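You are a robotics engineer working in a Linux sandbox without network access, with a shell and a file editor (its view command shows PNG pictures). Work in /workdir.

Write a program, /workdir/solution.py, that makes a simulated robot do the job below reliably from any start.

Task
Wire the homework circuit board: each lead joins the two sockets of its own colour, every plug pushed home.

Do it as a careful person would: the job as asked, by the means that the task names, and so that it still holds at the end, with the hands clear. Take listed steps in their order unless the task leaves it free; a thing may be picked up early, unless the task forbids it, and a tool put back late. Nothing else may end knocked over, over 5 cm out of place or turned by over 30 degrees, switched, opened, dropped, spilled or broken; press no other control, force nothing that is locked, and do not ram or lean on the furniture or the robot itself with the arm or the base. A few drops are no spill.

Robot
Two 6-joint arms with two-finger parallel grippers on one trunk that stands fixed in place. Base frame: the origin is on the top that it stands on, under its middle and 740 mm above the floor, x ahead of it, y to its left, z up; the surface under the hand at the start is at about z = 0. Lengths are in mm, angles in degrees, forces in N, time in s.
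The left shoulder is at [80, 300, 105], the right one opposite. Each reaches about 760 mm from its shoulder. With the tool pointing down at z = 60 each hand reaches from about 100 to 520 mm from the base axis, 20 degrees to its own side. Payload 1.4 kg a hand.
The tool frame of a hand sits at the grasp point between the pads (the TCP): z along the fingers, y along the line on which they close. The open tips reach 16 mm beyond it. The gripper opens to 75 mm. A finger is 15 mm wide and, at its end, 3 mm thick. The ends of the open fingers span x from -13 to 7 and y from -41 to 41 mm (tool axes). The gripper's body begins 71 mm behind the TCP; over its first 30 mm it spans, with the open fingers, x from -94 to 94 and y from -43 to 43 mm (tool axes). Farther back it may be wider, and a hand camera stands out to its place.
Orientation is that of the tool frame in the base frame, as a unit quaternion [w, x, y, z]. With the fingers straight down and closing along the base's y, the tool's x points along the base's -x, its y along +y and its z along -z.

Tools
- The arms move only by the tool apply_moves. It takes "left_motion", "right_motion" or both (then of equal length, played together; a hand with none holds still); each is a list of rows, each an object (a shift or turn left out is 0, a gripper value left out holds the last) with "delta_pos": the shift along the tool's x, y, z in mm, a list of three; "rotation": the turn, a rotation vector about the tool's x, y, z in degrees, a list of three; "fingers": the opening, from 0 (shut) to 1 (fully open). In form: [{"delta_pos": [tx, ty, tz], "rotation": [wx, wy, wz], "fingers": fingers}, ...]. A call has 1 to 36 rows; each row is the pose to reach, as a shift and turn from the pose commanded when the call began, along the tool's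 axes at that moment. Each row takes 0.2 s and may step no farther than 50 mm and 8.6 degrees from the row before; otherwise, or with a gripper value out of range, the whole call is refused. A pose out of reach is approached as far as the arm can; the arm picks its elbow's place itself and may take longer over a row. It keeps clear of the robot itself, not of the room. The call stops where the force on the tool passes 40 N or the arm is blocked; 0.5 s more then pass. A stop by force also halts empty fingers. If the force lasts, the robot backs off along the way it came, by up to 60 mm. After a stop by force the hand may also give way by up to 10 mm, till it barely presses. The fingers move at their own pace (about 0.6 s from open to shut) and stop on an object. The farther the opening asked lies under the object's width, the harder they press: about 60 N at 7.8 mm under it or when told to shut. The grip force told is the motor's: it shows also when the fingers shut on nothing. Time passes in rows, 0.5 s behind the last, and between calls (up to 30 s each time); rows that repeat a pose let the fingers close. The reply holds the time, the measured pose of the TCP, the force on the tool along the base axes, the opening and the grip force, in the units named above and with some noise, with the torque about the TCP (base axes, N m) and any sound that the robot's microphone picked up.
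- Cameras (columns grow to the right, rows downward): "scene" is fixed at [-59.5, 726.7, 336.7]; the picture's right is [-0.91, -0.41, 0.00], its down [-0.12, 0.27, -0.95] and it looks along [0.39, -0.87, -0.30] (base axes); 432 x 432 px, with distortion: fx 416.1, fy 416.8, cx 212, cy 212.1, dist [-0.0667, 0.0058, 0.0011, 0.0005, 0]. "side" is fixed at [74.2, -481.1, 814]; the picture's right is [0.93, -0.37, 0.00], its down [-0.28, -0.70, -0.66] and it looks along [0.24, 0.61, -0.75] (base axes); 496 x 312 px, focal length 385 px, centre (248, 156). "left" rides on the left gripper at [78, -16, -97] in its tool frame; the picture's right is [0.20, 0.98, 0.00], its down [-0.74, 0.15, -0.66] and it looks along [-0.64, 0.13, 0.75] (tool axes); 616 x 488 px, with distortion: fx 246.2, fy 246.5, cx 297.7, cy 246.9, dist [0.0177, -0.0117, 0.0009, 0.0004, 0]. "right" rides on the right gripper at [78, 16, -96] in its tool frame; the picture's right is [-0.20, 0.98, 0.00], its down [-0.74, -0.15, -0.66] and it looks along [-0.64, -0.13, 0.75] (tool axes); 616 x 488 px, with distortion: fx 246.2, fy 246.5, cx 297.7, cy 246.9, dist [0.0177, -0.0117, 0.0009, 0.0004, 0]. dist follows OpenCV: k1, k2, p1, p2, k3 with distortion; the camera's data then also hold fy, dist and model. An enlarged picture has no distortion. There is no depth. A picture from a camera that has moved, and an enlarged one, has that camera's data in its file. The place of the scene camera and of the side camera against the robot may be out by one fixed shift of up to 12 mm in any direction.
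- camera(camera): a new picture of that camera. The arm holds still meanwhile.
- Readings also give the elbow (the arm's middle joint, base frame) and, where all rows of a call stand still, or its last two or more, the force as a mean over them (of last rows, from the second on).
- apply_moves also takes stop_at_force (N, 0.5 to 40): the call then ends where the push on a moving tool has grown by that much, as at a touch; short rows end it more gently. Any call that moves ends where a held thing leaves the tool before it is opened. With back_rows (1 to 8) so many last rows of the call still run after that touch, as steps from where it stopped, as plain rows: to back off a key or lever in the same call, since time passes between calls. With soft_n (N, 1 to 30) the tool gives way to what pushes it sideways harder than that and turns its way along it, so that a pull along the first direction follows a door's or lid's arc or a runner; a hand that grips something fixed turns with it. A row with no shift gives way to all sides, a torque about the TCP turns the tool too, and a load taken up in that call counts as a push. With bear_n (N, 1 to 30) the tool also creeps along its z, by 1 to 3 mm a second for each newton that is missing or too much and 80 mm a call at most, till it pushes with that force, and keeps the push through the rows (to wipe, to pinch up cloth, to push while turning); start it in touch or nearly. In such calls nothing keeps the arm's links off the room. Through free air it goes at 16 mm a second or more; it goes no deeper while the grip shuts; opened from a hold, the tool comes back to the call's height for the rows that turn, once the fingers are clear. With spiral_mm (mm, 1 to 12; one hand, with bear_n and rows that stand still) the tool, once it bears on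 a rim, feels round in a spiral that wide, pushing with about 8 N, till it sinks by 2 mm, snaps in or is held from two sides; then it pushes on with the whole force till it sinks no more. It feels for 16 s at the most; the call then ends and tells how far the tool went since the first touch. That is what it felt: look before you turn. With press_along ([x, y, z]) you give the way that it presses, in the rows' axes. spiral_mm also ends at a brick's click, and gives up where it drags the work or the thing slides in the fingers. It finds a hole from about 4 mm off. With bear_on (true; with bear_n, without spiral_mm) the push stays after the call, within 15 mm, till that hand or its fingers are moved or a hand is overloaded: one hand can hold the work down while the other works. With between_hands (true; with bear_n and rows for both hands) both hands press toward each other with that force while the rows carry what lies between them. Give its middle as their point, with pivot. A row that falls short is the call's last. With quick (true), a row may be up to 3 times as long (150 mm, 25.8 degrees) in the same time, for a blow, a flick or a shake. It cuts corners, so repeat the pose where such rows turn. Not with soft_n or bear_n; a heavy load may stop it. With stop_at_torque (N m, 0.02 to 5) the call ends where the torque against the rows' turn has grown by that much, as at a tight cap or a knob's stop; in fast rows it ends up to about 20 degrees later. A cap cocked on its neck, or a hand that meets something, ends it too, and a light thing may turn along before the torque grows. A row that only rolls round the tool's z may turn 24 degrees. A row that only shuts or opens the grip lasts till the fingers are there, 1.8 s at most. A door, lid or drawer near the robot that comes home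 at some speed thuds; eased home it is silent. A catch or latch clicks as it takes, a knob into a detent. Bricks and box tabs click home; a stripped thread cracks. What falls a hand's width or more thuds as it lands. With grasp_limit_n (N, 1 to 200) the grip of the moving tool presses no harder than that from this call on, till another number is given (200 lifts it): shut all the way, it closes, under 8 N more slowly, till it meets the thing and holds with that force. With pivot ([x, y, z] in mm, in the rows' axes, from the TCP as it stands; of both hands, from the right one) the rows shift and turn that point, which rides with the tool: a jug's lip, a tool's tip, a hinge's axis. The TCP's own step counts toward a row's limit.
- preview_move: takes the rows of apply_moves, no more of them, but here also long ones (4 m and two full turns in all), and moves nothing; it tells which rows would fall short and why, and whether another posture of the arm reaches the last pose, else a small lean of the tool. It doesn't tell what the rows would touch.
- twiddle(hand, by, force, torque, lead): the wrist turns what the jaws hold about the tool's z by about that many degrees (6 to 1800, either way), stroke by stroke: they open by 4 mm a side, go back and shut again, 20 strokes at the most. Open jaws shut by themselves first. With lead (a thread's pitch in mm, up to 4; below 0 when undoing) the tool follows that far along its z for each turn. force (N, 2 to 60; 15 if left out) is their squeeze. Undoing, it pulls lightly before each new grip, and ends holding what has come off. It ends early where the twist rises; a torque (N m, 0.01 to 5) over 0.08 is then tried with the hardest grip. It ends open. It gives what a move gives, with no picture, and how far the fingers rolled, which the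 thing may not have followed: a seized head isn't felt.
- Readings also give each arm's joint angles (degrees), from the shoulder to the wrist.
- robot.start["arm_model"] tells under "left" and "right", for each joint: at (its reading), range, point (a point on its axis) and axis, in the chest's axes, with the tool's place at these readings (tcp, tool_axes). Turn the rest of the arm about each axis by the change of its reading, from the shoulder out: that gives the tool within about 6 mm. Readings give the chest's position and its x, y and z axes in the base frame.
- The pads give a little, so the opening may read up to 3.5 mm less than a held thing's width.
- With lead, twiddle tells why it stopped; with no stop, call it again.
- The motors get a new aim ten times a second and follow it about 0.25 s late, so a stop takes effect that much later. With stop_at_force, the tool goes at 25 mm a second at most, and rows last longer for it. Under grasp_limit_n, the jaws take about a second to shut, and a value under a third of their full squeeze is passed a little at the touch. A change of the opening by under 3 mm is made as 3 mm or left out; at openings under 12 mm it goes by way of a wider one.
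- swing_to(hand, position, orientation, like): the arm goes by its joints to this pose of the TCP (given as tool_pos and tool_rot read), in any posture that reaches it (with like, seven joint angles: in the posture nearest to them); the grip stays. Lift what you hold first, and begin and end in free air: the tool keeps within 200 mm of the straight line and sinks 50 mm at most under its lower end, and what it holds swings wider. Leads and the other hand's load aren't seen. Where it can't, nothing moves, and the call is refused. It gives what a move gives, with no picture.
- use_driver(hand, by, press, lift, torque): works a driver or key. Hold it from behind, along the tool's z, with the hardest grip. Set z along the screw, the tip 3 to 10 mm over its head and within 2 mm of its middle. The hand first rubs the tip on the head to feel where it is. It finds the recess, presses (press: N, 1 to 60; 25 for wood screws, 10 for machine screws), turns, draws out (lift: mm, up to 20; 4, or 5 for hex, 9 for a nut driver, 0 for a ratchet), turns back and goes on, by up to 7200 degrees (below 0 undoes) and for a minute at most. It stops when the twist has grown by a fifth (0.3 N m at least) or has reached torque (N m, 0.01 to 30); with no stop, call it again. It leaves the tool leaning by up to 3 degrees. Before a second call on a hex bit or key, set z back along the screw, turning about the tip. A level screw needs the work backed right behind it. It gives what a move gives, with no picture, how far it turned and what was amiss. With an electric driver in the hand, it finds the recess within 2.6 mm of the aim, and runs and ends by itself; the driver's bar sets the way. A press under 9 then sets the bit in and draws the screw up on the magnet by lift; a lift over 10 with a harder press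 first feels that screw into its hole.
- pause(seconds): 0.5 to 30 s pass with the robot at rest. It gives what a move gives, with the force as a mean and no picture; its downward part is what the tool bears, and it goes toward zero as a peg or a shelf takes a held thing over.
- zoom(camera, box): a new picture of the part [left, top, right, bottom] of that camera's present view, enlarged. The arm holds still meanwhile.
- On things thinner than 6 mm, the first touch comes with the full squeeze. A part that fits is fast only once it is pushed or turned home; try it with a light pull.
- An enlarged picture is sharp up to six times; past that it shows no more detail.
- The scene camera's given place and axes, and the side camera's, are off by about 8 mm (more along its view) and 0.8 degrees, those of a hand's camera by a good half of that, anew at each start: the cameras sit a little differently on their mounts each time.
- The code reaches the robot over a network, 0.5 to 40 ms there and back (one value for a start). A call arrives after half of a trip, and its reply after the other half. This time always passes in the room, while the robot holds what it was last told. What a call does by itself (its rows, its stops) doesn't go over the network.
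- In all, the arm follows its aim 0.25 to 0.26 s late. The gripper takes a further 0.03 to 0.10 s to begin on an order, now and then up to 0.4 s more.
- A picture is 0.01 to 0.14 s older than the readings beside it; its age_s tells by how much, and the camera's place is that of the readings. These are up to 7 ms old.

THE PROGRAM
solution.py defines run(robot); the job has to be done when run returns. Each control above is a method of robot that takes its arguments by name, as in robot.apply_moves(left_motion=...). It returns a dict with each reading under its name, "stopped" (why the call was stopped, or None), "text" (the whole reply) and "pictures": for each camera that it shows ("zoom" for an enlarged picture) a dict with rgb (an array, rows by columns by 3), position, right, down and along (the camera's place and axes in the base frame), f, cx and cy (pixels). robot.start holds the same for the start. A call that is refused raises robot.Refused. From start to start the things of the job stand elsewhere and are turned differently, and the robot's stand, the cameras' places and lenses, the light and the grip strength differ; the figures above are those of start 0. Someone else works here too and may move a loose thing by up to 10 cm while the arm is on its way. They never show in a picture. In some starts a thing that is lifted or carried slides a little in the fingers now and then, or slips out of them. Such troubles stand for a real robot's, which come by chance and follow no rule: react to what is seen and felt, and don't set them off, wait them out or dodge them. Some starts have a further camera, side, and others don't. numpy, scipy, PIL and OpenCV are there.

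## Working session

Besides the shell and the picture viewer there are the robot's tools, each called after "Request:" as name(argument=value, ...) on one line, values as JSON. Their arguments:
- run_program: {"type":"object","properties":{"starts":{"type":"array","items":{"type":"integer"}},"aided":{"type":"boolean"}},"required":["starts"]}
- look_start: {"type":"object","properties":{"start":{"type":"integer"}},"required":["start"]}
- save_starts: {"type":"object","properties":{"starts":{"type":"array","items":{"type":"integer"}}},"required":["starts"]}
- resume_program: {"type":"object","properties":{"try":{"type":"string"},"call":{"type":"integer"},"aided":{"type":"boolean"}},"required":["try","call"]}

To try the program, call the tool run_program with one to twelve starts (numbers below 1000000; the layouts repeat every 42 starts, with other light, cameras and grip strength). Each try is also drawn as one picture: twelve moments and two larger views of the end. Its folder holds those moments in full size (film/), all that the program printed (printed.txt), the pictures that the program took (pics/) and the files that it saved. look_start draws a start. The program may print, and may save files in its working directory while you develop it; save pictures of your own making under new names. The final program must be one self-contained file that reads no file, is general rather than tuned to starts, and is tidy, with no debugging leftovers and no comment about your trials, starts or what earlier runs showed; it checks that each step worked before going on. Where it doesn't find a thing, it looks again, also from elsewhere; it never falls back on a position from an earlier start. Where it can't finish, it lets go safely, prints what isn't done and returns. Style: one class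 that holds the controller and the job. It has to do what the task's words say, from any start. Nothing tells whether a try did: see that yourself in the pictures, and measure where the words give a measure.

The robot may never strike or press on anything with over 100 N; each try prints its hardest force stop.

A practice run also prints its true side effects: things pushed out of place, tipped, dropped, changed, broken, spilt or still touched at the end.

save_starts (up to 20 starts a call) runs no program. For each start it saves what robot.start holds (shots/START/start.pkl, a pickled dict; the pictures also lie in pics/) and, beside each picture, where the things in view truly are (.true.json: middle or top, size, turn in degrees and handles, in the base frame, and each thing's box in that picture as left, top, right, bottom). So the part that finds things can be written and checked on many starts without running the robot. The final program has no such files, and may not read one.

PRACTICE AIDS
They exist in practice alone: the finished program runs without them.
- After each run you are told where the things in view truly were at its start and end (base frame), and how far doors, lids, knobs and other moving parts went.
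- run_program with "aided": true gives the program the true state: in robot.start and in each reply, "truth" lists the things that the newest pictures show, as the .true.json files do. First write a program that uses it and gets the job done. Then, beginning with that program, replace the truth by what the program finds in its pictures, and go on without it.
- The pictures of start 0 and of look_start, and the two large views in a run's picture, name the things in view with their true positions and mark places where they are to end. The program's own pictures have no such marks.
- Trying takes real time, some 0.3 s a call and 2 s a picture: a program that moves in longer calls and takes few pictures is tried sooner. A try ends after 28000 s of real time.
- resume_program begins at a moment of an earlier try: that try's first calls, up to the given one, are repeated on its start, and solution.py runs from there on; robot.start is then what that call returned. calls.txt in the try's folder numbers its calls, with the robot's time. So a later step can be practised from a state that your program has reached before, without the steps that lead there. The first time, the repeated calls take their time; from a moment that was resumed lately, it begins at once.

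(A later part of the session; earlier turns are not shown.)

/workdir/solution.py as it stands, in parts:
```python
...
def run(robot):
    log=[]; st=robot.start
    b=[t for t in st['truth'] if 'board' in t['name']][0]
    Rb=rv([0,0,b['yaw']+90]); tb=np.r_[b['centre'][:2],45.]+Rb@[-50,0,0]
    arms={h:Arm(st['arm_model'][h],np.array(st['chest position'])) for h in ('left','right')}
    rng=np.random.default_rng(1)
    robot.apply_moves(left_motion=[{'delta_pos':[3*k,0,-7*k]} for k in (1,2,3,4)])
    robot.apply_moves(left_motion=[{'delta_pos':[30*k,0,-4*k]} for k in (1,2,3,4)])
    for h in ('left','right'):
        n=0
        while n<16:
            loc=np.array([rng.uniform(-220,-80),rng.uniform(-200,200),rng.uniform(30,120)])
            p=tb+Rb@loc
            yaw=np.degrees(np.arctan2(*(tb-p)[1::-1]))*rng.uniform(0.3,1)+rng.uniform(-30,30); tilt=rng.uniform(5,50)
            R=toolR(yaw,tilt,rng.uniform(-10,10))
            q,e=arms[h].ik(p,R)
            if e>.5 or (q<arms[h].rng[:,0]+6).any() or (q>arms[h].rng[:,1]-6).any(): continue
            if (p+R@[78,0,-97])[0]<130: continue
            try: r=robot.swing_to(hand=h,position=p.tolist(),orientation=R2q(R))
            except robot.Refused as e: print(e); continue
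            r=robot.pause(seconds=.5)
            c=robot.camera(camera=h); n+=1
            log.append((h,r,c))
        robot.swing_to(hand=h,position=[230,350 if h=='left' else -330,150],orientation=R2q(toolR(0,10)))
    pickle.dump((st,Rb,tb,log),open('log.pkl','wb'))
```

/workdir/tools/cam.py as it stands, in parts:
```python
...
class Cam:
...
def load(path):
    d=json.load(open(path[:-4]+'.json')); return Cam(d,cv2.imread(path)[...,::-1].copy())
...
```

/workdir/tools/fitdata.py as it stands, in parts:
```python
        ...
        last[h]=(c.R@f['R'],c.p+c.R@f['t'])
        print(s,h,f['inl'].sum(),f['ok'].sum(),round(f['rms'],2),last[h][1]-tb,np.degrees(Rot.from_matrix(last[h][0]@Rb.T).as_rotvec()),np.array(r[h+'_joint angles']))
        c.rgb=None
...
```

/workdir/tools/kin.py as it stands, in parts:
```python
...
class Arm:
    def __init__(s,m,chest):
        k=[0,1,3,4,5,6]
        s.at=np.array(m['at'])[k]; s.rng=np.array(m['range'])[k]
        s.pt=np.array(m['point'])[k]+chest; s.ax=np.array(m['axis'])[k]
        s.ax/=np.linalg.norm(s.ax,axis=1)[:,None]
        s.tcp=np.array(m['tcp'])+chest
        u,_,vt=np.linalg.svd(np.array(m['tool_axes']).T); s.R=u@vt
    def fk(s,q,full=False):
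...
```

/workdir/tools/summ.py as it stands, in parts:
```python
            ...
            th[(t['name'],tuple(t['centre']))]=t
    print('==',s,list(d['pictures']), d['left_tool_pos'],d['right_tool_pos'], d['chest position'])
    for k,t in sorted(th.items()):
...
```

View /workdir/viz/a.png

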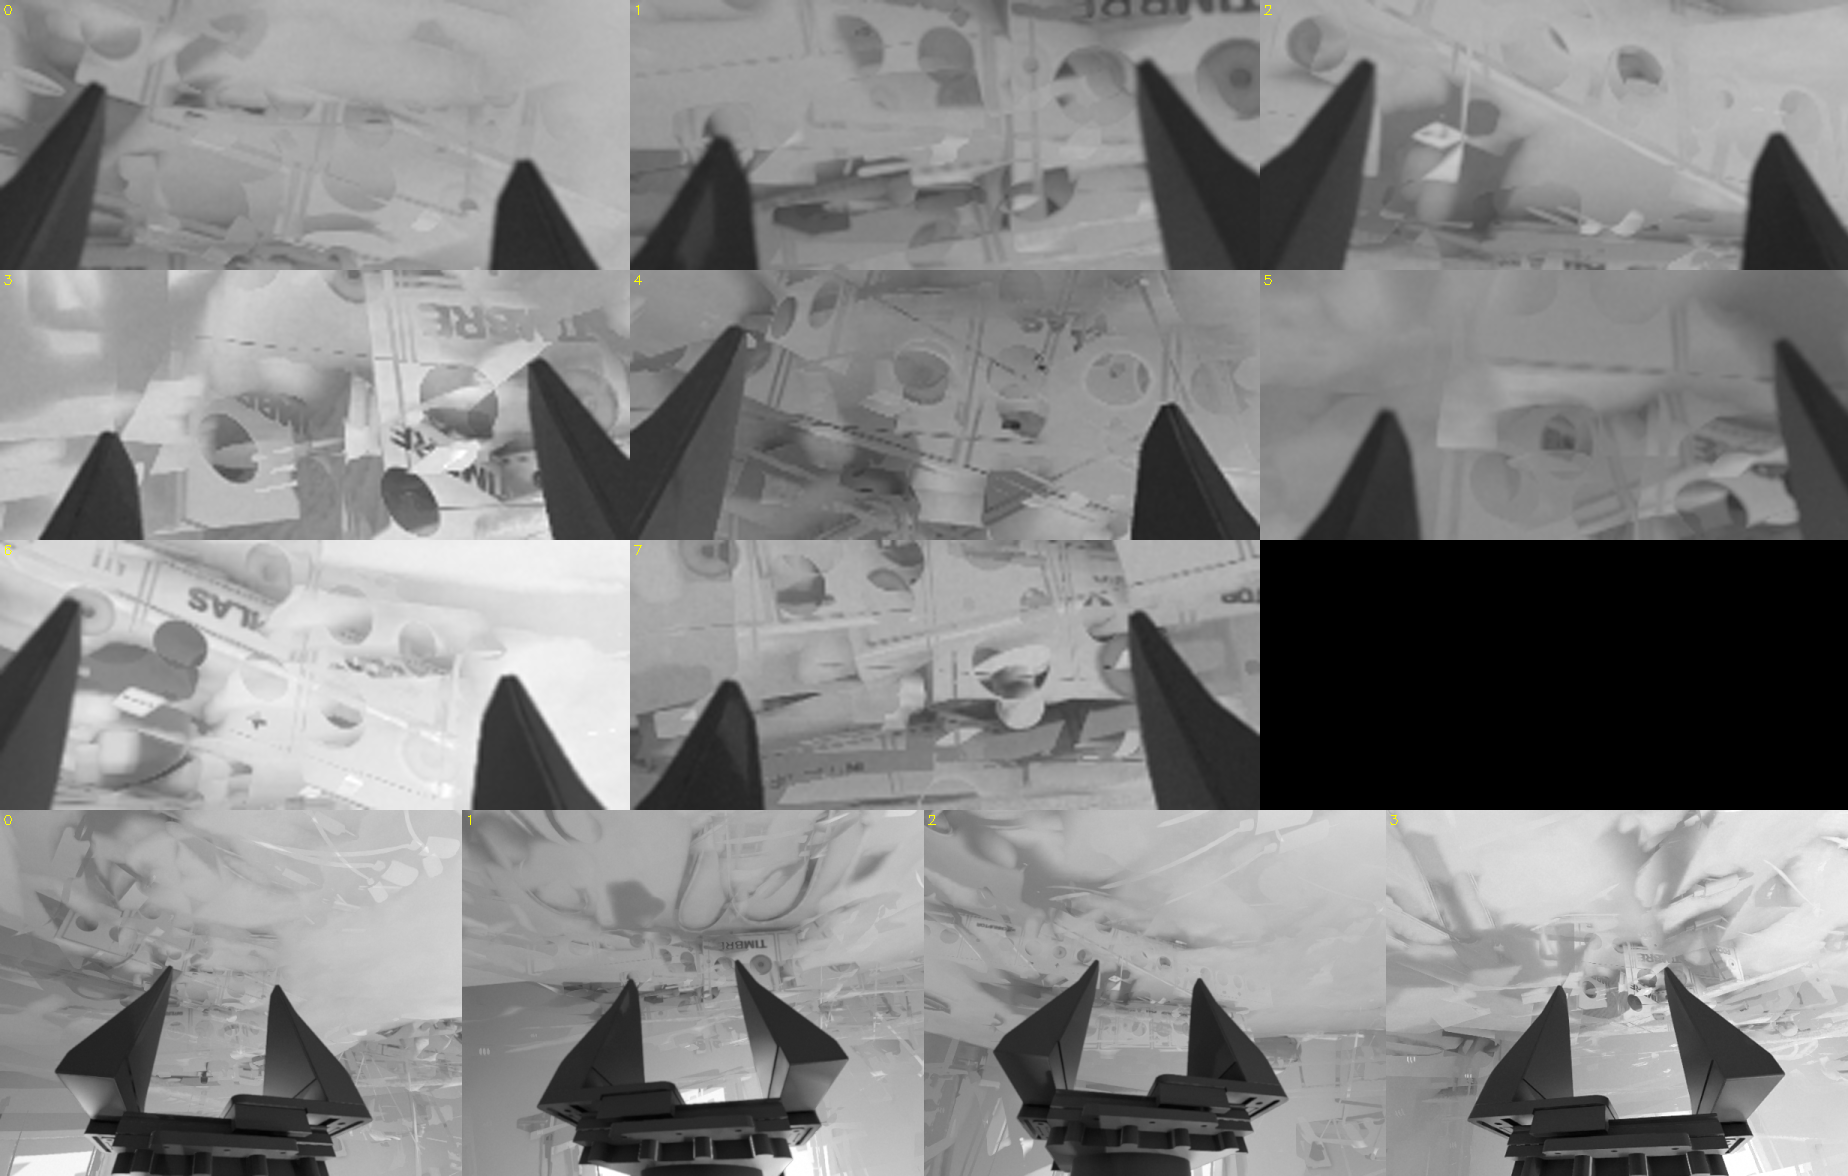

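```bash
cd /workdir; mkdir -p src; cat > src/00_head.py <<'E'
"""Wires the homework circuit board: every banana plug goes into a socket of its own colour.

The program calibrates both arms against the printed panel, finds the plugs with the hand
cameras, lays awkward ones down afresh, and pushes each one home under visual guidance.

Frames: all planning is done in the true base frame (mm, degrees). The panel frame has its
origin in the middle of the socket row, x into the board, y to the left and z up. A plug is
described by the middle of its barrel and the unit vector toward its pin.
"""
from types import SimpleNamespace

import cv2
import numpy as np
from scipy.spatial.transform import Rotation


class BoardWirer:
    """The controller of both arms and the wiring job."""

    HANDS = ("left", "right")
    JOINTS = [0, 1, 3, 4, 5, 6]          # the six real joints among the seven that are read
    UP = np.array([0.0, 0.0, 1.0])

    # The panel, from left to right.
    SOCKET_COLOURS = ("yellow", "blue", "red", "black", "red", "yellow", "blue", "black")
    PITCH, DISC_RADIUS, SOCKET_HEIGHT = 41.0, 12.1, 44.0
    FRAME_LINES = (32.2, -37.9)
    SOCKETS = np.outer(3.5 - np.arange(8), [0.0, PITCH, 0.0])
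    PAINT = {"yellow": (190, 150, 25), "blue": (50, 90, 165), "red": (170, 35, 35),
             "black": (50, 48, 45), "panel": (175, 172, 160)}

    # A plug along its axis, from the middle of the barrel.
    RADIUS, FRONT, REAR, TIP, BOOT_END = 6.0, 14.0, -14.0, 30.0, -22.0
    CORD_LENGTH = 400.0

    # The hand, in tool axes.
    FINGER_CORNER = np.array([6.0, 0.0, 16.0])   # the fingertip's corner on the camera's side
    FULL_OPENING = 75.0
    CAMERA_PLACE = {"left": (77.6, -16.3, -97.6), "right": (77.6, 16.3, -97.0)}

    # Layout of the calibration state: one block for each hand, then the panel's x, y, z, yaw.
    BLOCK = 18
    SPREAD = [2.5] * 6 + [5.0] * 3 + [0.5] * 3 + [0.4] * 3 + [1.0] * 3
    MID_POSTURE = np.array([0.0, 10.0, 100.0, 55.0, 90.0, 0.0])

    class Trouble(Exception):
        """A step did not work out."""

    def __init__(self, robot):
        self.robot = robot
        self.reading = robot.start
        self.chains = {hand: self.build_chain(hand) for hand in self.HANDS}
        self.state = np.r_[np.zeros(2 * self.BLOCK), 400.0, 100.0, self.SOCKET_HEIGHT, 0.0]
        self.cov = np.diag(np.r_[self.SPREAD, self.SPREAD, 200.0, 200.0, 1.0, 30.0] ** 2)
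        self.outline = self.panel_outline()
        self.hull = self.hand_hull()
        self.board_known = False
        self.seated = set()
        self.plugs = []

E
cat > src/10_geom.py <<'E'
    # ------------------------------------------------------------------ geometry

    @staticmethod
    def turn(vector):
        """Rotation matrices from rotation vectors in degrees."""
        return Rotation.from_rotvec(np.radians(vector)).as_matrix()

    @staticmethod
    def turn_vector(matrix):
        return np.degrees(Rotation.from_matrix(matrix).as_rotvec())

    @staticmethod
    def unit(vector):
        return vector / (np.linalg.norm(vector, axis=-1, keepdims=True) + 1e-12)

    @staticmethod
    def bearing(vector):
        return np.degrees(np.arctan2(vector[..., 1], vector[..., 0]))

    @staticmethod
    def towards(bearing):
        angle = np.radians(bearing)
        return np.stack([np.cos(angle), np.sin(angle), 0 * angle], -1)

    @staticmethod
    def wrap(angle):
        return (angle + 180.0) % 360.0 - 180.0

    @classmethod
    def attitude(cls, heading, tilt):
        """Tool axes with the camera looking along the heading and the fingers leaning that way."""
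        return cls.turn([0, 0, heading]) @ cls.turn([0, -tilt, 0]) @ np.diag([-1.0, 1.0, -1.0])

    @classmethod
    def align(cls, start, goal):
        """The least rotation that takes one unit vector to another."""
        normal = np.cross(start, goal)
        return cls.turn(cls.unit(normal) * np.degrees(np.arctan2(np.linalg.norm(normal), start @ goal)))

    @staticmethod
    def jacobian(function, at, step=1e-3):
        value = function(at)
        return value, np.stack([(function(at + step * e) - value) / step for e in np.eye(len(at))], -1)

    # ------------------------------------------------------------------ arm model

    def build_chain(self, hand):
        model = self.robot.start["arm_model"][hand]
        chest = np.array(self.robot.start["chest position"])
        axes = self.unit(np.array(model["axis"])[self.JOINTS])
        skews = np.array([np.cross(np.eye(3), axis) for axis in axes])
        return SimpleNamespace(
            at=np.array(model["at"])[self.JOINTS], limits=np.array(model["range"])[self.JOINTS],
            points=np.array(model["point"])[self.JOINTS] + chest, axes=axes, skews=skews,
            squares=skews @ skews, tcp=np.array(model["tcp"]) + chest,
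            tool=Rotation.from_matrix(np.array(model["tool_axes"]).T).as_matrix())

    def forward(self, hand, joints, links=False):
        """Tool poses for joint angles of shape (..., 6); with links, also the joints' places and axes."""
        chain = self.chains[hand]
        angles = np.radians(joints - chain.at)[..., None, None]
        turns = np.eye(3) + np.sin(angles) * chain.skews + (1 - np.cos(angles)) * chain.squares
        rot, shift, places, axes = np.eye(3), np.zeros(np.shape(joints)[:-1] + (3,)), [], []
        for i, point in enumerate(chain.points):
            places.append(rot @ point + shift)
            rot = rot @ turns[..., i, :, :]
            shift = places[-1] - rot @ point
            axes.append(rot @ chain.axes[i])
        pose = rot @ chain.tcp + shift, rot @ chain.tool
        return pose + (np.stack(places, -2), np.stack(axes, -2)) if links else pose

    def inverse(self, hand, pos, rot, guess=None):
        """Joint angles for tool poses, whatever the limits, and how far they miss the poses."""
        chain = self.chains[hand]
        pos, rot = np.asarray(pos, float), np.asarray(rot, float)
        if guess is None:
            swing = self.bearing(pos + rot @ [-44.0, 0.0, -166.0] - chain.points[0])
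            heading = self.bearing(rot[..., 1]) - 90.0
            guess = self.MID_POSTURE + np.zeros(pos.shape[:-1] + (6,))
            guess[..., 0] = swing * np.sign(chain.axes[0, 2])
            guess[..., 5] = self.wrap(heading - swing) * np.sign(chain.axes[5, 2])
        joints = np.array(guess, float)
        for _ in range(25):
            now, axes_now, places, axes = self.forward(hand, joints, links=True)
            twist = Rotation.from_matrix(rot @ np.swapaxes(axes_now, -1, -2)).as_rotvec()
            error = np.concatenate([pos - now, 200 * twist], -1)
            miss = np.linalg.norm(error, axis=-1)
            if miss.max() < 0.005:
                break
            jac = np.concatenate([np.cross(axes, now[..., None, :] - places), 200 * axes], -1)
            step = np.linalg.solve(jac @ np.swapaxes(jac, -1, -2) + 30 * np.eye(6), jac @ error[..., None])
            step = np.degrees(step[..., 0])
            joints += step / np.maximum(1, np.abs(step).max(-1, keepdims=True) / 25)
            joints[..., 2] = np.maximum(joints[..., 2], 12.0)
        return joints, miss

    def errors(self, hand, state=None):
        """The calibrated errors of one arm and its camera."""
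        block = (self.state if state is None else state)[self.HANDS.index(hand) * self.BLOCK:]
        return SimpleNamespace(offsets=block[:6], camera_shift=block[6:9], camera_turn=block[9:12],
                               sag=np.r_[0, block[12:15], 0, 0] / 50, base=block[15:18])

    def true_pose(self, hand, joints, state=None):
        """Where the tool truly is at these joint readings."""
        error = self.errors(hand, state)
        pos, rot = self.forward(hand, joints + error.offsets + error.sag * (joints - self.MID_POSTURE))
        return pos + error.base, rot

    def solve(self, hand, pos, rot):
        """Joint readings that truly give these poses, and the least room left to a joint limit."""
        error, limits = self.errors(hand), self.chains[hand].limits
        true, miss = self.inverse(hand, pos - error.base, rot)
        joints = (true - error.offsets + error.sag * self.MID_POSTURE) / (1 + error.sag)
        room = np.minimum(joints - limits[:, 0], limits[:, 1] - joints)
        room[..., 2] -= 20.0    # an almost straight elbow is as bad as a limit
        return joints, np.where(miss < 0.5, room.min(-1), -90.0)

    def joints(self, hand):
        """The present joint readings, refined by the finer reading of the tool's pose."""
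        w, x, y, z = self.reading[hand + "_tool_rot"]
        rough = np.array(self.reading[hand + "_joint angles"])[self.JOINTS]
        rot = Rotation.from_quat([x, y, z, w]).as_matrix()
        return self.inverse(hand, self.reading[hand + "_tool_pos"], rot, rough)[0]

    def pose(self, hand):
        return self.true_pose(hand, self.joints(hand))

    def width(self, hand):
        return self.reading[hand + "_width"]

    def panel(self, state=None):
        """Origin and axes of the panel."""
        state = self.state if state is None else state
        return state[-4:-1], self.turn([0, 0, state[-1]])

    def socket(self, index):
        origin, axes = self.panel()
        return origin + axes @ self.SOCKETS[index]

    def other(self, hand):
        return self.HANDS[1 - self.HANDS.index(hand)]

E
cat > src/20_motion.py <<'E'
    # ------------------------------------------------------------------ clearance

    @staticmethod
    def hand_hull():
        """Balls round the hand as rows of x, y, z, radius and the side of the finger that carries them."""
        finger = [(3, 1.5, 13, 2), (-3, 1.5, 13, 2), (2, 3, 2, 4), (-15, 3, 2, 4), (0, 5, -12, 6),
                  (-16, 5, -12, 6), (-29, 5, -12, 6), (-3, 9, -28, 9), (-24, 9, -28, 9), (-43, 9, -28, 9),
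                  (-8, 13, -47, 14), (-36, 16, -47, 14), (-62, 22, -45, 12), (-82, 30, -55, 12)]
        balls = [(x, side * y, z, r, side) for x, y, z, r in finger for side in (-1, 1)]
        balls += [(x, y, -82, 19, 0) for x in (-12, -44, -76) for y in (-32, 0, 32)]
        balls += [(-44, 0, z, 34, 0) for z in (-120, -165, -205, -240)]
        balls += [(10, 0, -125, 16, 0), (45, 0, -115, 20, 0), (84, -14, -103, 17, 0), (84, 14, -103, 17, 0)]
        return np.array(balls, float)

    def hull_points(self, pos, rot, opening):
        local = self.hull[:, :3] + np.outer(self.hull[:, 4], [0, opening / 2, 0])
        return np.asarray(pos)[..., None, :] + local @ np.swapaxes(rot, -1, -2)

    @staticmethod
    def box_distance(points, low, high):
        outside = np.maximum(np.asarray(low) - points, points - np.asarray(high))
        return np.linalg.norm(np.maximum(outside, 0), axis=-1) + np.minimum(outside.max(-1), 0)

    def obstacle_distance(self, points):
        """Distance from points to the board, the things on it, the plugs in it and the robot's feet."""
        feet = [((0.0, 0.0), 50.0)] + [(chain.points[0, :2], 45.0) for chain in self.chains.values()]
        gaps = [np.hypot(np.maximum(np.linalg.norm(points[..., :2] - at, axis=-1) - radius, -20),
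                         np.maximum(points[..., 2] - 150, 0)) if radius < 50 else
                np.linalg.norm(points[..., :2] - at, axis=-1) - radius for at, radius in feet]
        if self.board_known:
            origin, axes = self.panel()
            local = (points - origin) @ axes
            boxes = [((0, -170, -80), (100, 170, 37)), ((22, -150, 0), (80, 80, 62)), ((25, 98, 0), (75, 150, 81))]
            boxes += [(self.SOCKETS[i] + (-36, -6, -6), self.SOCKETS[i] + (0, 6, 6)) for i in self.seated]
            gaps += [self.box_distance(local, low, high) for low, high in boxes]
        return np.min(gaps, axis=0)

    def clearance(self, pos, rot, opening):
        """Room between the hand at these poses and the fixed obstacles."""
        return (self.obstacle_distance(self.hull_points(pos, rot, opening)) - self.hull[:, 3]).min(-1)

    def arm_balls(self, hand, joints):
        """Centres and radii of balls round a whole arm."""
        pos, rot, places, _ = self.forward(hand, joints, links=True)
        steps = np.linspace(0, 1, 6)[:, None]
        links = [places[..., i:i + 1, :] * (1 - steps) + places[..., i + 1:i + 2, :] * steps for i in (1, 2)]
        centres = np.concatenate([self.hull_points(pos, rot, 50.0)[..., ::3, :]] + links, -2)
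        return centres, np.r_[self.hull[::3, 3] + 12, [45.0] * 12]

    def arm_gap(self, hand, joints):
        """Room between one arm at these joint angles and the other arm where it stands."""
        mine, radii = self.arm_balls(hand, joints)
        theirs, their_radii = self.arm_balls(self.other(hand), self.joints(self.other(hand)))
        gaps = np.linalg.norm(mine[..., None, :] - theirs, axis=-1) - radii[:, None] - their_radii
        return gaps.min((-1, -2))

    # ------------------------------------------------------------------ motion

    def command(self, name, **arguments):
        """Calls a control that replies with readings, and keeps those."""
        try:
            self.reading = getattr(self.robot, name)(**arguments)
        except self.robot.Refused as refusal:
            raise self.Trouble(f"{name} was refused: {refusal}") from refusal
        return self.reading

    def sample_path(self, hand, route, stride):
        """Joint angles along a route, at most a stride (mm) and a lawful turn apart."""
        path = []
        for start, end in zip(route, route[1:]):
            fine = np.linspace(start, end, 21)
            pos, rot = self.forward(hand, fine)
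            shift = np.linalg.norm(np.diff(pos, axis=0), axis=1).max() * 20
            turn = np.linalg.norm(self.turn_vector(rot[1:] @ np.swapaxes(rot[:-1], 1, 2)), axis=1).max() * 20
            count = int(np.ceil(max(shift / stride, turn / min(7.5, stride / 3), 1)))
            path += list(np.linspace(start, end, count + 1)[1:]) + [end]
        return np.array(path[:-1])

    def follow(self, hand, route, stride=35.0, opening=None, **options):
        """Moves through joint-space waypoints, counted from where the arm is read to be."""
        last = self.joints(hand)
        path = self.sample_path(hand, [last] + list(route), stride)
        for first in range(0, len(path), 22):
            chunk = path[first:first + 22]
            origin, axes = self.forward(hand, last)
            pos, rot = self.forward(hand, chunk)
            rows = [{"delta_pos": shift.tolist(), "rotation": turn.tolist()}
                    for shift, turn in zip((pos - origin) @ axes, self.turn_vector(axes.T @ rot))]
            if opening is not None:
                rows[0]["fingers"] = opening / self.FULL_OPENING
            reply = self.command("apply_moves", **{hand + "_motion": rows}, **options)
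            if reply["stopped"]:
                raise self.Trouble(f"the {hand} hand was stopped: {reply['stopped']}")
            last = chunk[-1]

    def move(self, hand, pos, rot, stride=15.0, opening=None):
        """A short, direct move to a true pose."""
        joints, room = self.solve(hand, pos, rot)
        if room < -20:
            raise self.Trouble(f"the {hand} hand cannot reach {np.round(pos)}")
        limits = self.chains[hand].limits
        self.follow(hand, [np.clip(joints, limits[:, 0] + 0.5, limits[:, 1] - 0.5)], stride, opening)

    def shift(self, hand, by, stride=15.0, opening=None):
        pos, rot = self.pose(hand)
        self.move(hand, pos + by, rot, stride, opening)

    def raised(self, hand, joints, height, retreat):
        """A posture like this one, drawn back from the board and at least so high."""
        pos, rot = self.true_pose(hand, joints)
        pos = np.r_[pos[:2], max(pos[2], height)] - retreat * self.panel()[1][:, 0]
        limits = self.chains[hand].limits
        lifted, room = self.solve(hand, pos, rot)
        return joints if room < -60 else np.clip(lifted, limits[:, 0] + 2, limits[:, 1] - 2)

    def route_to(self, hand, goal, lowest):
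        """Joint-space waypoints that reach a posture clear of everything, or None."""
        start, opening = self.joints(hand), self.width(hand)
        best, best_room = None, -np.inf
        for height in (lowest, 110.0, 150.0, 180.0):
            for back_out, back_in in ((0, 0), (50, 0), (0, 50), (50, 50), (110, 110)):
                route = [self.raised(hand, start, height, back_out), self.raised(hand, goal, height, back_in), goal]
                path = np.vstack([start, self.sample_path(hand, [start] + route, 12.0)])
                pos, rot = self.true_pose(hand, path)
                above = (self.hull_points(pos, rot, opening)[..., 2] - self.hull[:, 3]).min(-1) - 12
                gaps = np.minimum(self.clearance(pos, rot, opening), self.arm_gap(hand, path) + 10)
                # Near its two ends the path need not be clearer than these ends are.
                ends = [np.linalg.norm(pos - pos[i], axis=1) + 2 * np.abs(path - path[i]).max(1) for i in (0, -1)]
                room = min((gap - np.minimum.reduce([np.full(len(path), wanted), gap[0] - 2 + 0.1 * ends[0],
                                                     gap[-1] - 2 + 0.1 * ends[1]])).min()
                           for gap, wanted in ((gaps, 22.0), (above, 14.0)))
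                if room >= 0:
                    return route
                if room > best_room:
                    best, best_room = route, room
        return best if best_room > -10 else None

    def travel(self, hand, pos, rot, lowest=60.0, stride=35.0, opening=None):
        """Goes to a true pose by way of free air."""
        goal, room = self.solve(hand, pos, rot)
        route = self.route_to(hand, goal, lowest) if room > 0 else None
        if route is None:
            raise self.Trouble(f"no free way for the {hand} hand to {np.round(pos)}")
        self.follow(hand, route, stride, opening)

    def set_jaws(self, hand, opening):
        self.command("apply_moves", **{hand + "_motion": [{"fingers": opening / self.FULL_OPENING}] * 2})

    def park(self, hand):
        """Takes a hand out to its own side."""
        side = 1 if hand == "left" else -1
        pos = np.array([270.0, side * 400.0, 190.0])
        if np.linalg.norm(self.pose(hand)[0] - pos) > 20:
            self.travel(hand, pos, self.attitude(side * 20, 20))

E
cat > src/30_camera.py <<'E'
    # ------------------------------------------------------------------ cameras

    def mount(self, hand):
        """The axes of a hand's camera in its tool frame, as the robot tells them."""
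        side = 1.0 if hand == "left" else -1.0
        along = self.unit(np.array([-0.6426, 0.1325 * side, 0.7547]))
        right = self.unit(np.cross([0.0, 0.0, 1.0], along)) * -1
        return np.stack([right, np.cross(along, right), along], 1)

    def snap(self, hand, box=None):
        """A picture of a hand's camera, or of a part of its view, with the posture it was taken in."""
        if box is None:
            data = self.robot.camera(camera=hand)["pictures"][hand]
        else:
            data = self.robot.zoom(camera=hand, box=[int(round(edge)) for edge in box])["pictures"]["zoom"]
        axes = Rotation.from_matrix(np.array([data["right"], data["down"], data["along"]]).T).as_matrix()
        rot = axes @ self.mount(hand).T
        pos = np.array(data["position"]) - rot @ self.CAMERA_PLACE[hand]
        view = SimpleNamespace(
            hand=hand, rgb=np.asarray(data["rgb"]), opening=self.width(hand),
            joints=self.inverse(hand, pos, rot, self.joints(hand))[0],
            lens=np.array([[data["f"], 0, data["cx"]], [0, data.get("fy", data["f"]), data["cy"]], [0, 0, 1.0]]),
            dist=np.array(data.get("dist", np.zeros(5)), float))
        view.log = np.log(view.rgb.astype(np.float32) + 8)
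        return self.place_view(view)

    def camera_in_tool(self, hand, state=None):
        error = self.errors(hand, state)
        return self.CAMERA_PLACE[hand] + error.camera_shift, self.turn(error.camera_turn) @ self.mount(hand)

    def camera_pose(self, hand, joints, state=None):
        pos, rot = self.true_pose(hand, joints, state)
        place, axes = self.camera_in_tool(hand, state)
        return pos + rot @ place, rot @ axes

    def place_view(self, view):
        """Gives a view its true pose by the present calibration."""
        view.origin, view.axes = self.camera_pose(view.hand, view.joints)
        view.tool = self.true_pose(view.hand, view.joints)
        return view

    @staticmethod
    def pixels(view, points):
        """Pixels of points given in the camera's frame."""
        depth = np.maximum(points[..., 2], 1e-3)
        x, y = points[..., 0] / depth, points[..., 1] / depth
        k1, k2, p1, p2, k3 = view.dist
        r2 = np.minimum(x * x + y * y, 3.0)
        gain = 1 + r2 * (k1 + r2 * (k2 + r2 * k3))
        u = x * gain + 2 * p1 * x * y + p2 * (r2 + 2 * x * x)
        v = y * gain + 2 * p2 * x * y + p1 * (r2 + 2 * y * y)
        return np.stack([view.lens[0, 0] * u + view.lens[0, 2], view.lens[1, 1] * v + view.lens[1, 2]], -1)

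    def project(self, view, points):
        return self.pixels(view, (points - view.origin) @ view.axes)

    @staticmethod
    def inside(view, pixels, margin=1):
        height, width = view.rgb.shape[:2]
        return ((pixels > margin) & (pixels < (width - 1 - margin, height - 1 - margin))).all(-1)

    @staticmethod
    def sample(image, pixels):
        grid = np.clip(pixels.reshape(-1, pixels.shape[-2], 2), -9, 9000).astype(np.float32)
        values = cv2.remap(image, grid[..., 0], grid[..., 1], cv2.INTER_LINEAR, borderMode=cv2.BORDER_REPLICATE)
        return values.reshape(pixels.shape[:-1] + image.shape[2:])

    @staticmethod
    def tint(log):
        """Redness, blueness and lightness from the logarithms of the colour channels."""
        return np.stack([log[..., 0] - log[..., 1], log[..., 2] - log[..., 1], 0.7 * log.mean(-1)], -1)

    def paint_tint(self, name):
        return self.tint(np.log(np.array(self.PAINT[name], np.float32) + 8))

E
cat > src/40_panel.py <<'E'
    # ------------------------------------------------------------------ the panel

    def panel_outline(self):
        """Points on the rims of the discs and on the frame lines, with what is expected across them."""
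        points, normals, discs = [], [], []
        for index, centre in enumerate(self.SOCKETS):
            for angle in np.arange(24) * np.pi / 12:
                normal = np.array([0, np.cos(angle), np.sin(angle)])
                points.append(centre + self.DISC_RADIUS * normal), normals.append(normal), discs.append(index)
            for across in np.linspace(-14, 14, 5):
                for height in self.FRAME_LINES:
                    points.append(centre + (0, across, height)), normals.append(self.UP), discs.append(-1)
        discs = np.array(discs)
        contrast = [self.paint_tint(name) - self.paint_tint("panel") for name in self.SOCKET_COLOURS]
        channels = [{"yellow": 2, "blue": 0}.get(name, 1) for name in self.SOCKET_COLOURS]
        return SimpleNamespace(points=np.array(points), normals=np.array(normals), discs=discs,
                               contrast=np.array(contrast + [self.UP])[discs], channel=np.array(channels + [1])[discs])

    def panel_guesses(self, view, distances, yaws):
        """The best places for the row of discs, by matching it on upright planes in front of the camera."""
        step = 4
        across, up = np.meshgrid(np.arange(-168.0, 169.0), np.arange(20.0, -21.0, -1))
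        row = np.zeros(across.shape + (3,), np.float32) + self.paint_tint("panel")
        for centre, name in zip(self.SOCKETS, self.SOCKET_COLOURS):
            row[np.hypot(across + centre[1], up) < self.DISC_RADIUS] = self.paint_tint(name)
        row = cv2.GaussianBlur(row, (0, 0), step / 2)[::step, ::step].copy()
        image = cv2.GaussianBlur(self.tint(view.log), (0, 0), 1)
        across, up = np.meshgrid(np.arange(-480, 481, step), np.arange(64, -65, -step))
        plane = np.stack([0 * across, -across, up], -1)
        guesses = []
        for yaw in yaws:
            axes = self.turn([0, 0, yaw])
            for distance in distances:
                points = np.r_[view.origin[:2], self.SOCKET_HEIGHT] + (plane + (distance, 0, 0)) @ axes.T
                scores = cv2.matchTemplate(self.sample(image, self.project(view, points)), row, cv2.TM_CCOEFF_NORMED)
                _, score, _, (column, line) = cv2.minMaxLoc(scores)
                guesses.append((score, points[line + row.shape[0] // 2, column + row.shape[1] // 2], axes))
        return [guess[1:] for guess in sorted(guesses, key=lambda guess: -guess[0])[:6]]

    def panel_edges(self, view, origin, axes, reach):
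        """Seeks each outline point within reach of its place; gives which were found, and their rays."""
        outline, gap = self.outline, 6
        offsets = np.arange(-reach - 2, reach + 2.01, 0.25)
        points = (outline.points[:, None] + offsets[:, None] * outline.normals[:, None]) @ axes.T + origin
        pixels = self.pixels(view, points)
        found = (self.inside(view, pixels) & (points[..., 2] > 20)).all(1)
        logs, rows = self.sample(view.log, pixels), np.arange(len(points))
        grey = logs[rows, :, outline.channel]
        inner, outer = self.tint(logs[:, :-2 * gap]), self.tint(logs[:, 2 * gap:])
        pale = (np.abs(outer[..., 0]) < 0.35) & (np.abs(outer[..., 1] + 0.1) < 0.45)
        size = np.linalg.norm(outline.contrast, axis=1, keepdims=True)
        along = ((inner - outer) * outline.contrast[:, None]).sum(-1) / size
        right_colour = (along > 0.8 * np.linalg.norm(inner - outer, axis=-1)) & (along > 0.25 * size)
        rise = np.exp(grey[:, gap + 2:2 - gap]) - np.exp(grey[:, gap - 2:-gap - 2])
        before, middle, after = grey[:, :-2 * gap], grey[:, gap:-gap], grey[:, 2 * gap:]
        dark_line = (np.minimum(before, after) - middle > 0.04) & (np.abs(before - after) < 0.25)
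        scores = pale * np.where(outline.discs[:, None] >= 0, right_colour * rise,
                                 dark_line * ((before + after) / 2 - middle))
        peak, best = scores.argmax(1), scores.max(1)
        weights = np.maximum(scores - 0.6 * best[:, None], 0) * (np.abs(np.arange(scores.shape[1]) - peak[:, None]) <= gap)
        offset = weights @ offsets[gap:-gap] / (weights.sum(1) + 1e-9)
        found &= (best > 0) & (peak > 0) & (peak < scores.shape[1] - 1)
        return found, (outline.points + offset[:, None] * outline.normals) @ axes.T + origin

    def fit_panel(self, view, origin, axes):
        """Fits the panel's pose in the camera's frame, from a guess in the base frame."""
        outline, pivot = self.outline, np.array([0.0, 0.0, 150.0])
        origin, axes = (origin - view.origin) @ view.axes, view.axes.T @ axes
        prior = np.diag(np.r_[[15.0] * 3, [3.0] * 3] ** -2)

        def moved(change):
            turn = self.turn(change[3:])
            return turn @ (origin - pivot) + pivot + change[:3], turn @ axes

        def misses(change, rays, chosen):
            centre, frame = moved(change)
            eye, rays, discs = -centre @ frame, rays[chosen] @ frame, outline.discs[chosen]
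            hits = eye - rays * eye[0] / rays[:, :1]
            return np.where(discs >= 0, np.linalg.norm(hits - self.SOCKETS[discs], axis=1) - self.DISC_RADIUS,
                            hits[:, 2] - outline.points[chosen, 2])

        change = np.zeros(6)
        for reach in (8.0, 5.0, 3.0, 1.5):
            found, rays = self.panel_edges(view, *moved(change), reach)
            chosen = found & ((outline.discs >= 0) | (reach <= 3))
            if chosen.sum() < 20:
                return None
            for step in range(5):
                miss, jac = self.jacobian(lambda c: misses(c, rays, chosen), change)
                weights = 4 / (1 + (miss / max(0.3, reach / (2 + step))) ** 2) ** 2
                information = jac.T @ (jac * weights[:, None])
                change -= np.linalg.solve(information + prior, jac.T @ (weights * miss) + prior @ change)
        good = np.flatnonzero(chosen)[np.abs(misses(change, rays, chosen)) < 0.6]
        rims = np.bincount(outline.discs[good] + 1, minlength=9)[1:]
        if (rims >= 10).sum() < 2 or len(good) < max(45, 0.6 * chosen.sum()):
            return None
        centre, frame = moved(change)
        return SimpleNamespace(origin=centre, axes=frame, pivot=pivot, support=len(good), rims=rims,
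                               cov=np.linalg.inv(information / 2 + prior))

    def search_panel(self, view):
        """Finds the panel anywhere in a view; three discs must be there, as two colours occur twice."""
        fits = [self.fit_panel(view, *guess)
                for guess in self.panel_guesses(view, 110 * 1.04 ** np.arange(40), range(-42, 43, 6))]
        fits = [fit for fit in fits if fit and (fit.rims >= 10).sum() >= 3]
        return max(fits, key=lambda fit: fit.support, default=None)

    # ------------------------------------------------------------------ calibration

    def absorb(self, mismatch, noise):
        """Updates the calibration and the panel's pose so that a mismatch goes toward zero."""
        state = self.state
        for _ in range(2):
            miss, jac = self.jacobian(mismatch, state)
            gain = self.cov @ jac.T @ np.linalg.inv(jac @ self.cov @ jac.T + noise)
            state = self.state - gain @ (miss + jac @ (self.state - state))
        self.state, self.cov = state, self.cov - gain @ jac @ self.cov

    def loosen_panel(self, shift, turn):
        """Allows for the board having moved on the table."""
        self.cov[[-4, -3, -1], [-4, -3, -1]] += np.array([shift, shift, turn]) ** 2

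    def see_panel(self, view, search=False):
        """Measures the panel in a view and learns from it. Gives the fit, or None if it is not seen."""
        fit = self.fit_panel(view, *self.panel()) if self.board_known else None
        if search and (fit is None or fit.support < 90):
            fit = max(filter(None, [fit, self.search_panel(view)]), key=lambda f: f.support, default=None)
        if fit is None:
            return None

        def mismatch(state):
            eye, eye_axes = self.camera_pose(view.hand, view.joints, state)
            origin, axes = self.panel(state)
            turn = eye_axes.T @ axes @ fit.axes.T
            shift = (origin - eye) @ eye_axes - fit.pivot - turn @ (fit.origin - fit.pivot)
            return np.r_[shift, self.turn_vector(turn)]

        noise = fit.cov + np.diag(np.r_[[0.8] * 3, [0.25] * 3] ** 2)
        miss, jac = self.jacobian(mismatch, self.state)
        if not self.board_known or miss @ np.linalg.solve(jac @ self.cov @ jac.T + noise, miss) > 30:
            seen = view.origin + view.axes @ fit.origin
            self.state[[-4, -3, -1]] = *seen[:2], self.bearing(view.axes @ fit.axes[:, 0])
            self.loosen_panel(50.0, 10.0)
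        self.absorb(mismatch, noise)
        self.board_known = True
        self.place_view(view)
        return fit

    def see_fingertips(self, views):
        """Places the camera against the fingertips: all that stays dark in several views."""
        view = views[0]
        levels = [seen.rgb.max(-1) / np.percentile(seen.rgb.max(-1)[:220], 80) for seen in views]
        steady = np.sort(levels, axis=0)[-2].astype(np.float32)
        corners = self.FINGER_CORNER + np.outer([-1, 1], [0, view.opening / 2 + 1.3, 0])

        def expected(state, points=corners):
            place, axes = self.camera_in_tool(view.hand, state)
            return self.pixels(view, (points - place) @ axes)

        tips, zoom = [], 4
        for (u, v), seed in zip(expected(self.state), expected(self.state, corners * (1, 1.12, 0) - (0, 0, 18))):
            left, top = int(u) - 55, int(v) - 30
            patch = cv2.resize(steady[top:top + 110, left:left + 110], None, fx=zoom, fy=zoom,
                               interpolation=cv2.INTER_CUBIC)
            level = (np.percentile(patch[:50 * zoom], 3) + np.median(patch[:40 * zoom])) / 2
            dark = cv2.morphologyEx(np.uint8(patch < level), cv2.MORPH_OPEN, np.ones((2 * zoom, 2 * zoom), np.uint8))
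            _, labels, stats, _ = cv2.connectedComponentsWithStats(dark)
            rows, columns = np.nonzero(labels == 1 + stats[1:, cv2.CC_STAT_AREA].argmax())
            end = rows < rows.min() + 2 * zoom
            tips.append((left - 0.5 + (columns[end].mean() + 0.5) / zoom, top - 0.5 + rows.min() / zoom))
        tips = np.array(tips)
        miss, jac = self.jacobian(lambda state: (expected(state) - tips).ravel(), self.state)
        noise = np.eye(4) * 0.5 ** 2
        if miss @ np.linalg.solve(jac @ self.cov @ jac.T + noise, miss) > 40:
            return False
        self.absorb(lambda state: (expected(state) - tips).ravel(), noise)
        return True

    def find_board(self, hand):
        """Looks for the board from one high place after another."""
        side = 1 if hand == "left" else -1
        for x, y, z, heading in ((250, 150, 215, -8), (210, 60, 200, 5), (230, 260, 215, -25), (190, 200, 190, 0)):
            pos = np.array([x, side * y, z], float)
            self.travel(hand, pos, self.attitude(side * heading + (side < 0) * 12, 36), lowest=150.0)
            view = self.snap(hand)
            if self.see_panel(view, search=True):
                return view
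        raise self.Trouble("the board is not to be seen")

    def calibrate(self, hand):
        """Views the panel in varied postures to learn the arm's joint offsets and the camera's place."""
        side = 1 if hand == "left" else -1
        views = [self.find_board(hand)]
        # Each stand: distance in front of the panel, place along it, height, heading and tilt.
        stands = [(130, -60, 130, 10, 15), (100, -40, 110, 35, 38), (150, 110, 120, -35, 8),
                  (90, 120, 110, -25, 42), (110, 40, 90, 0, 30), (160, 0, 150, 30, 25)]
        for ahead, along, height, heading, tilt in stands:
            origin, axes = self.panel()
            rot = self.attitude(self.state[-1] + side * heading, tilt)
            for nearer in range(0, 200, 25):
                pos = origin * (1, 1, 0) + axes @ (-ahead, side * (along + nearer), height)
                if self.solve(hand, pos, rot)[1] > 4 and self.clearance(pos, rot, self.FULL_OPENING) > 25:
                    self.travel(hand, pos, rot)
                    views.append(self.snap(hand))
                    self.see_panel(views[-1], search=len(views) < 4)
                    break
        if len(views) < 3 or not self.see_fingertips(views):
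            raise self.Trouble(f"the {hand} camera does not show the fingertips")
        return [self.place_view(view) for view in views]

    def leave_start(self, hand):
        """Rises clear of anything on the table, then draws back."""
        pos, rot = self.pose(hand)
        self.move(hand, np.r_[pos[:2], 142.0], rot @ self.turn([0, -3, 0]), opening=self.FULL_OPENING)
        self.move(hand, np.array([pos[0] - 40, pos[1], 185.0]), self.attitude(0, 12), stride=25.0)

E
cat > tools/build.sh <<'E'
#!/bin/bash
cd /workdir; cat src/[0-9]*.py > job.py
E
chmod +x tools/build.sh; tools/build.sh
cat > /tmp/t.py <<'E'
import sys,glob,pickle,time; sys.path.insert(0,'/workdir/tools'); sys.path.insert(0,'/workdir')
from cam import *; from kin import *
np.set_printoptions(precision=4,suppress=True,linewidth=200)
from job import BoardWirer
from types import SimpleNamespace as NS
# nominal mount from run data
for h in ('left','right'):
    PC=[];RC=[]
    for s in range(4):
        st,Rb,tb,out=pickle.load(open(f'/workdir/viz/fit{s}.pkl','rb'))
        for hh,r,c,f in out:
            if hh==h: R=q2R(r[h+'_tool_rot']); PC.append(R.T@(c.p-r[h+'_tool_pos'])); RC.append(R.T@c.R)
    print(h,np.mean(PC,0),np.std(PC,0)); print(np.mean(RC,0).T)
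    w=BoardWirer(NS(start=st)); print(w.mount(h).T)
    # fk check
    E=[w.forward(h,np.array(r[h+'_joint angles'])[w.JOINTS])[0]-r[h+'_tool_pos'] for hh,r,c,f in out if hh==h]; print('fk',np.mean(E,0),np.std(E,0))
st,log=None,pickle.load(open('/workdir/runs/004_start0/log.pkl','rb'))
for i in (9,13):
    c=Cam(log[i+1]['pictures']['left']) if 'left' in log[i+1].get('pictures',{}) else None
for i,r in enumerate(log):
    if 'left_tool_pos' in r: last=r
    if 'left' in r.get('pictures',{}):
        c=Cam(r['pictures']['left']); R=q2R(last['left_tool_rot']); print(last['left_width'],R.T@(c.p-last['left_tool_pos']), list(r.keys()))
E
python3 /tmp/t.py
```

```text
left [ 77.427  -16.7218 -97.9334] [0.1624 0.1903 0.1565]
[[ 0.2028  0.9792 -0.    ]
 [-0.7388  0.153  -0.6563]
 [-0.6427  0.1331  0.7545]]
[[ 0.2019  0.9794 -0.    ]
 [-0.7391  0.1524 -0.6561]
 [-0.6426  0.1325  0.7547]]
fk [-0.0066  0.0931 -0.1493] [0.1592 0.2163 0.1691]
right [ 79.2352  16.1182 -95.5767] [0.1605 0.1618 0.1539]
[[-0.2031  0.9792  0.0002]
 [-0.7388 -0.1531 -0.6564]
 [-0.6427 -0.1335  0.7544]]
[[-0.2019  0.9794 -0.    ]
 [-0.7391 -0.1524 -0.6561]
 [-0.6426 -0.1325  0.7547]]
fk [-0.0671  0.0667 -0.1476] [0.2467 0.1542 0.3403]
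75.1 [ 77.5255 -17.037  -97.7231] ['stopped', 'text', 'taken', 'truth', 'pictures']
75.1 [ 77.3836 -16.7514 -97.9644] ['stopped', 'text', 'taken', 'truth', 'pictures']
75.1 [ 77.7391 -16.7744 -98.0611] ['stopped', 'text', 'taken', 'truth', 'pictures']
75.1 [ 77.3724 -16.9602 -98.0255] ['stopped', 'text', 'taken', 'truth', 'pictures']
11.9 [ 77.5271 -16.7121 -97.9749] ['stopped', 'text', 'taken', 'truth', 'pictures']
```

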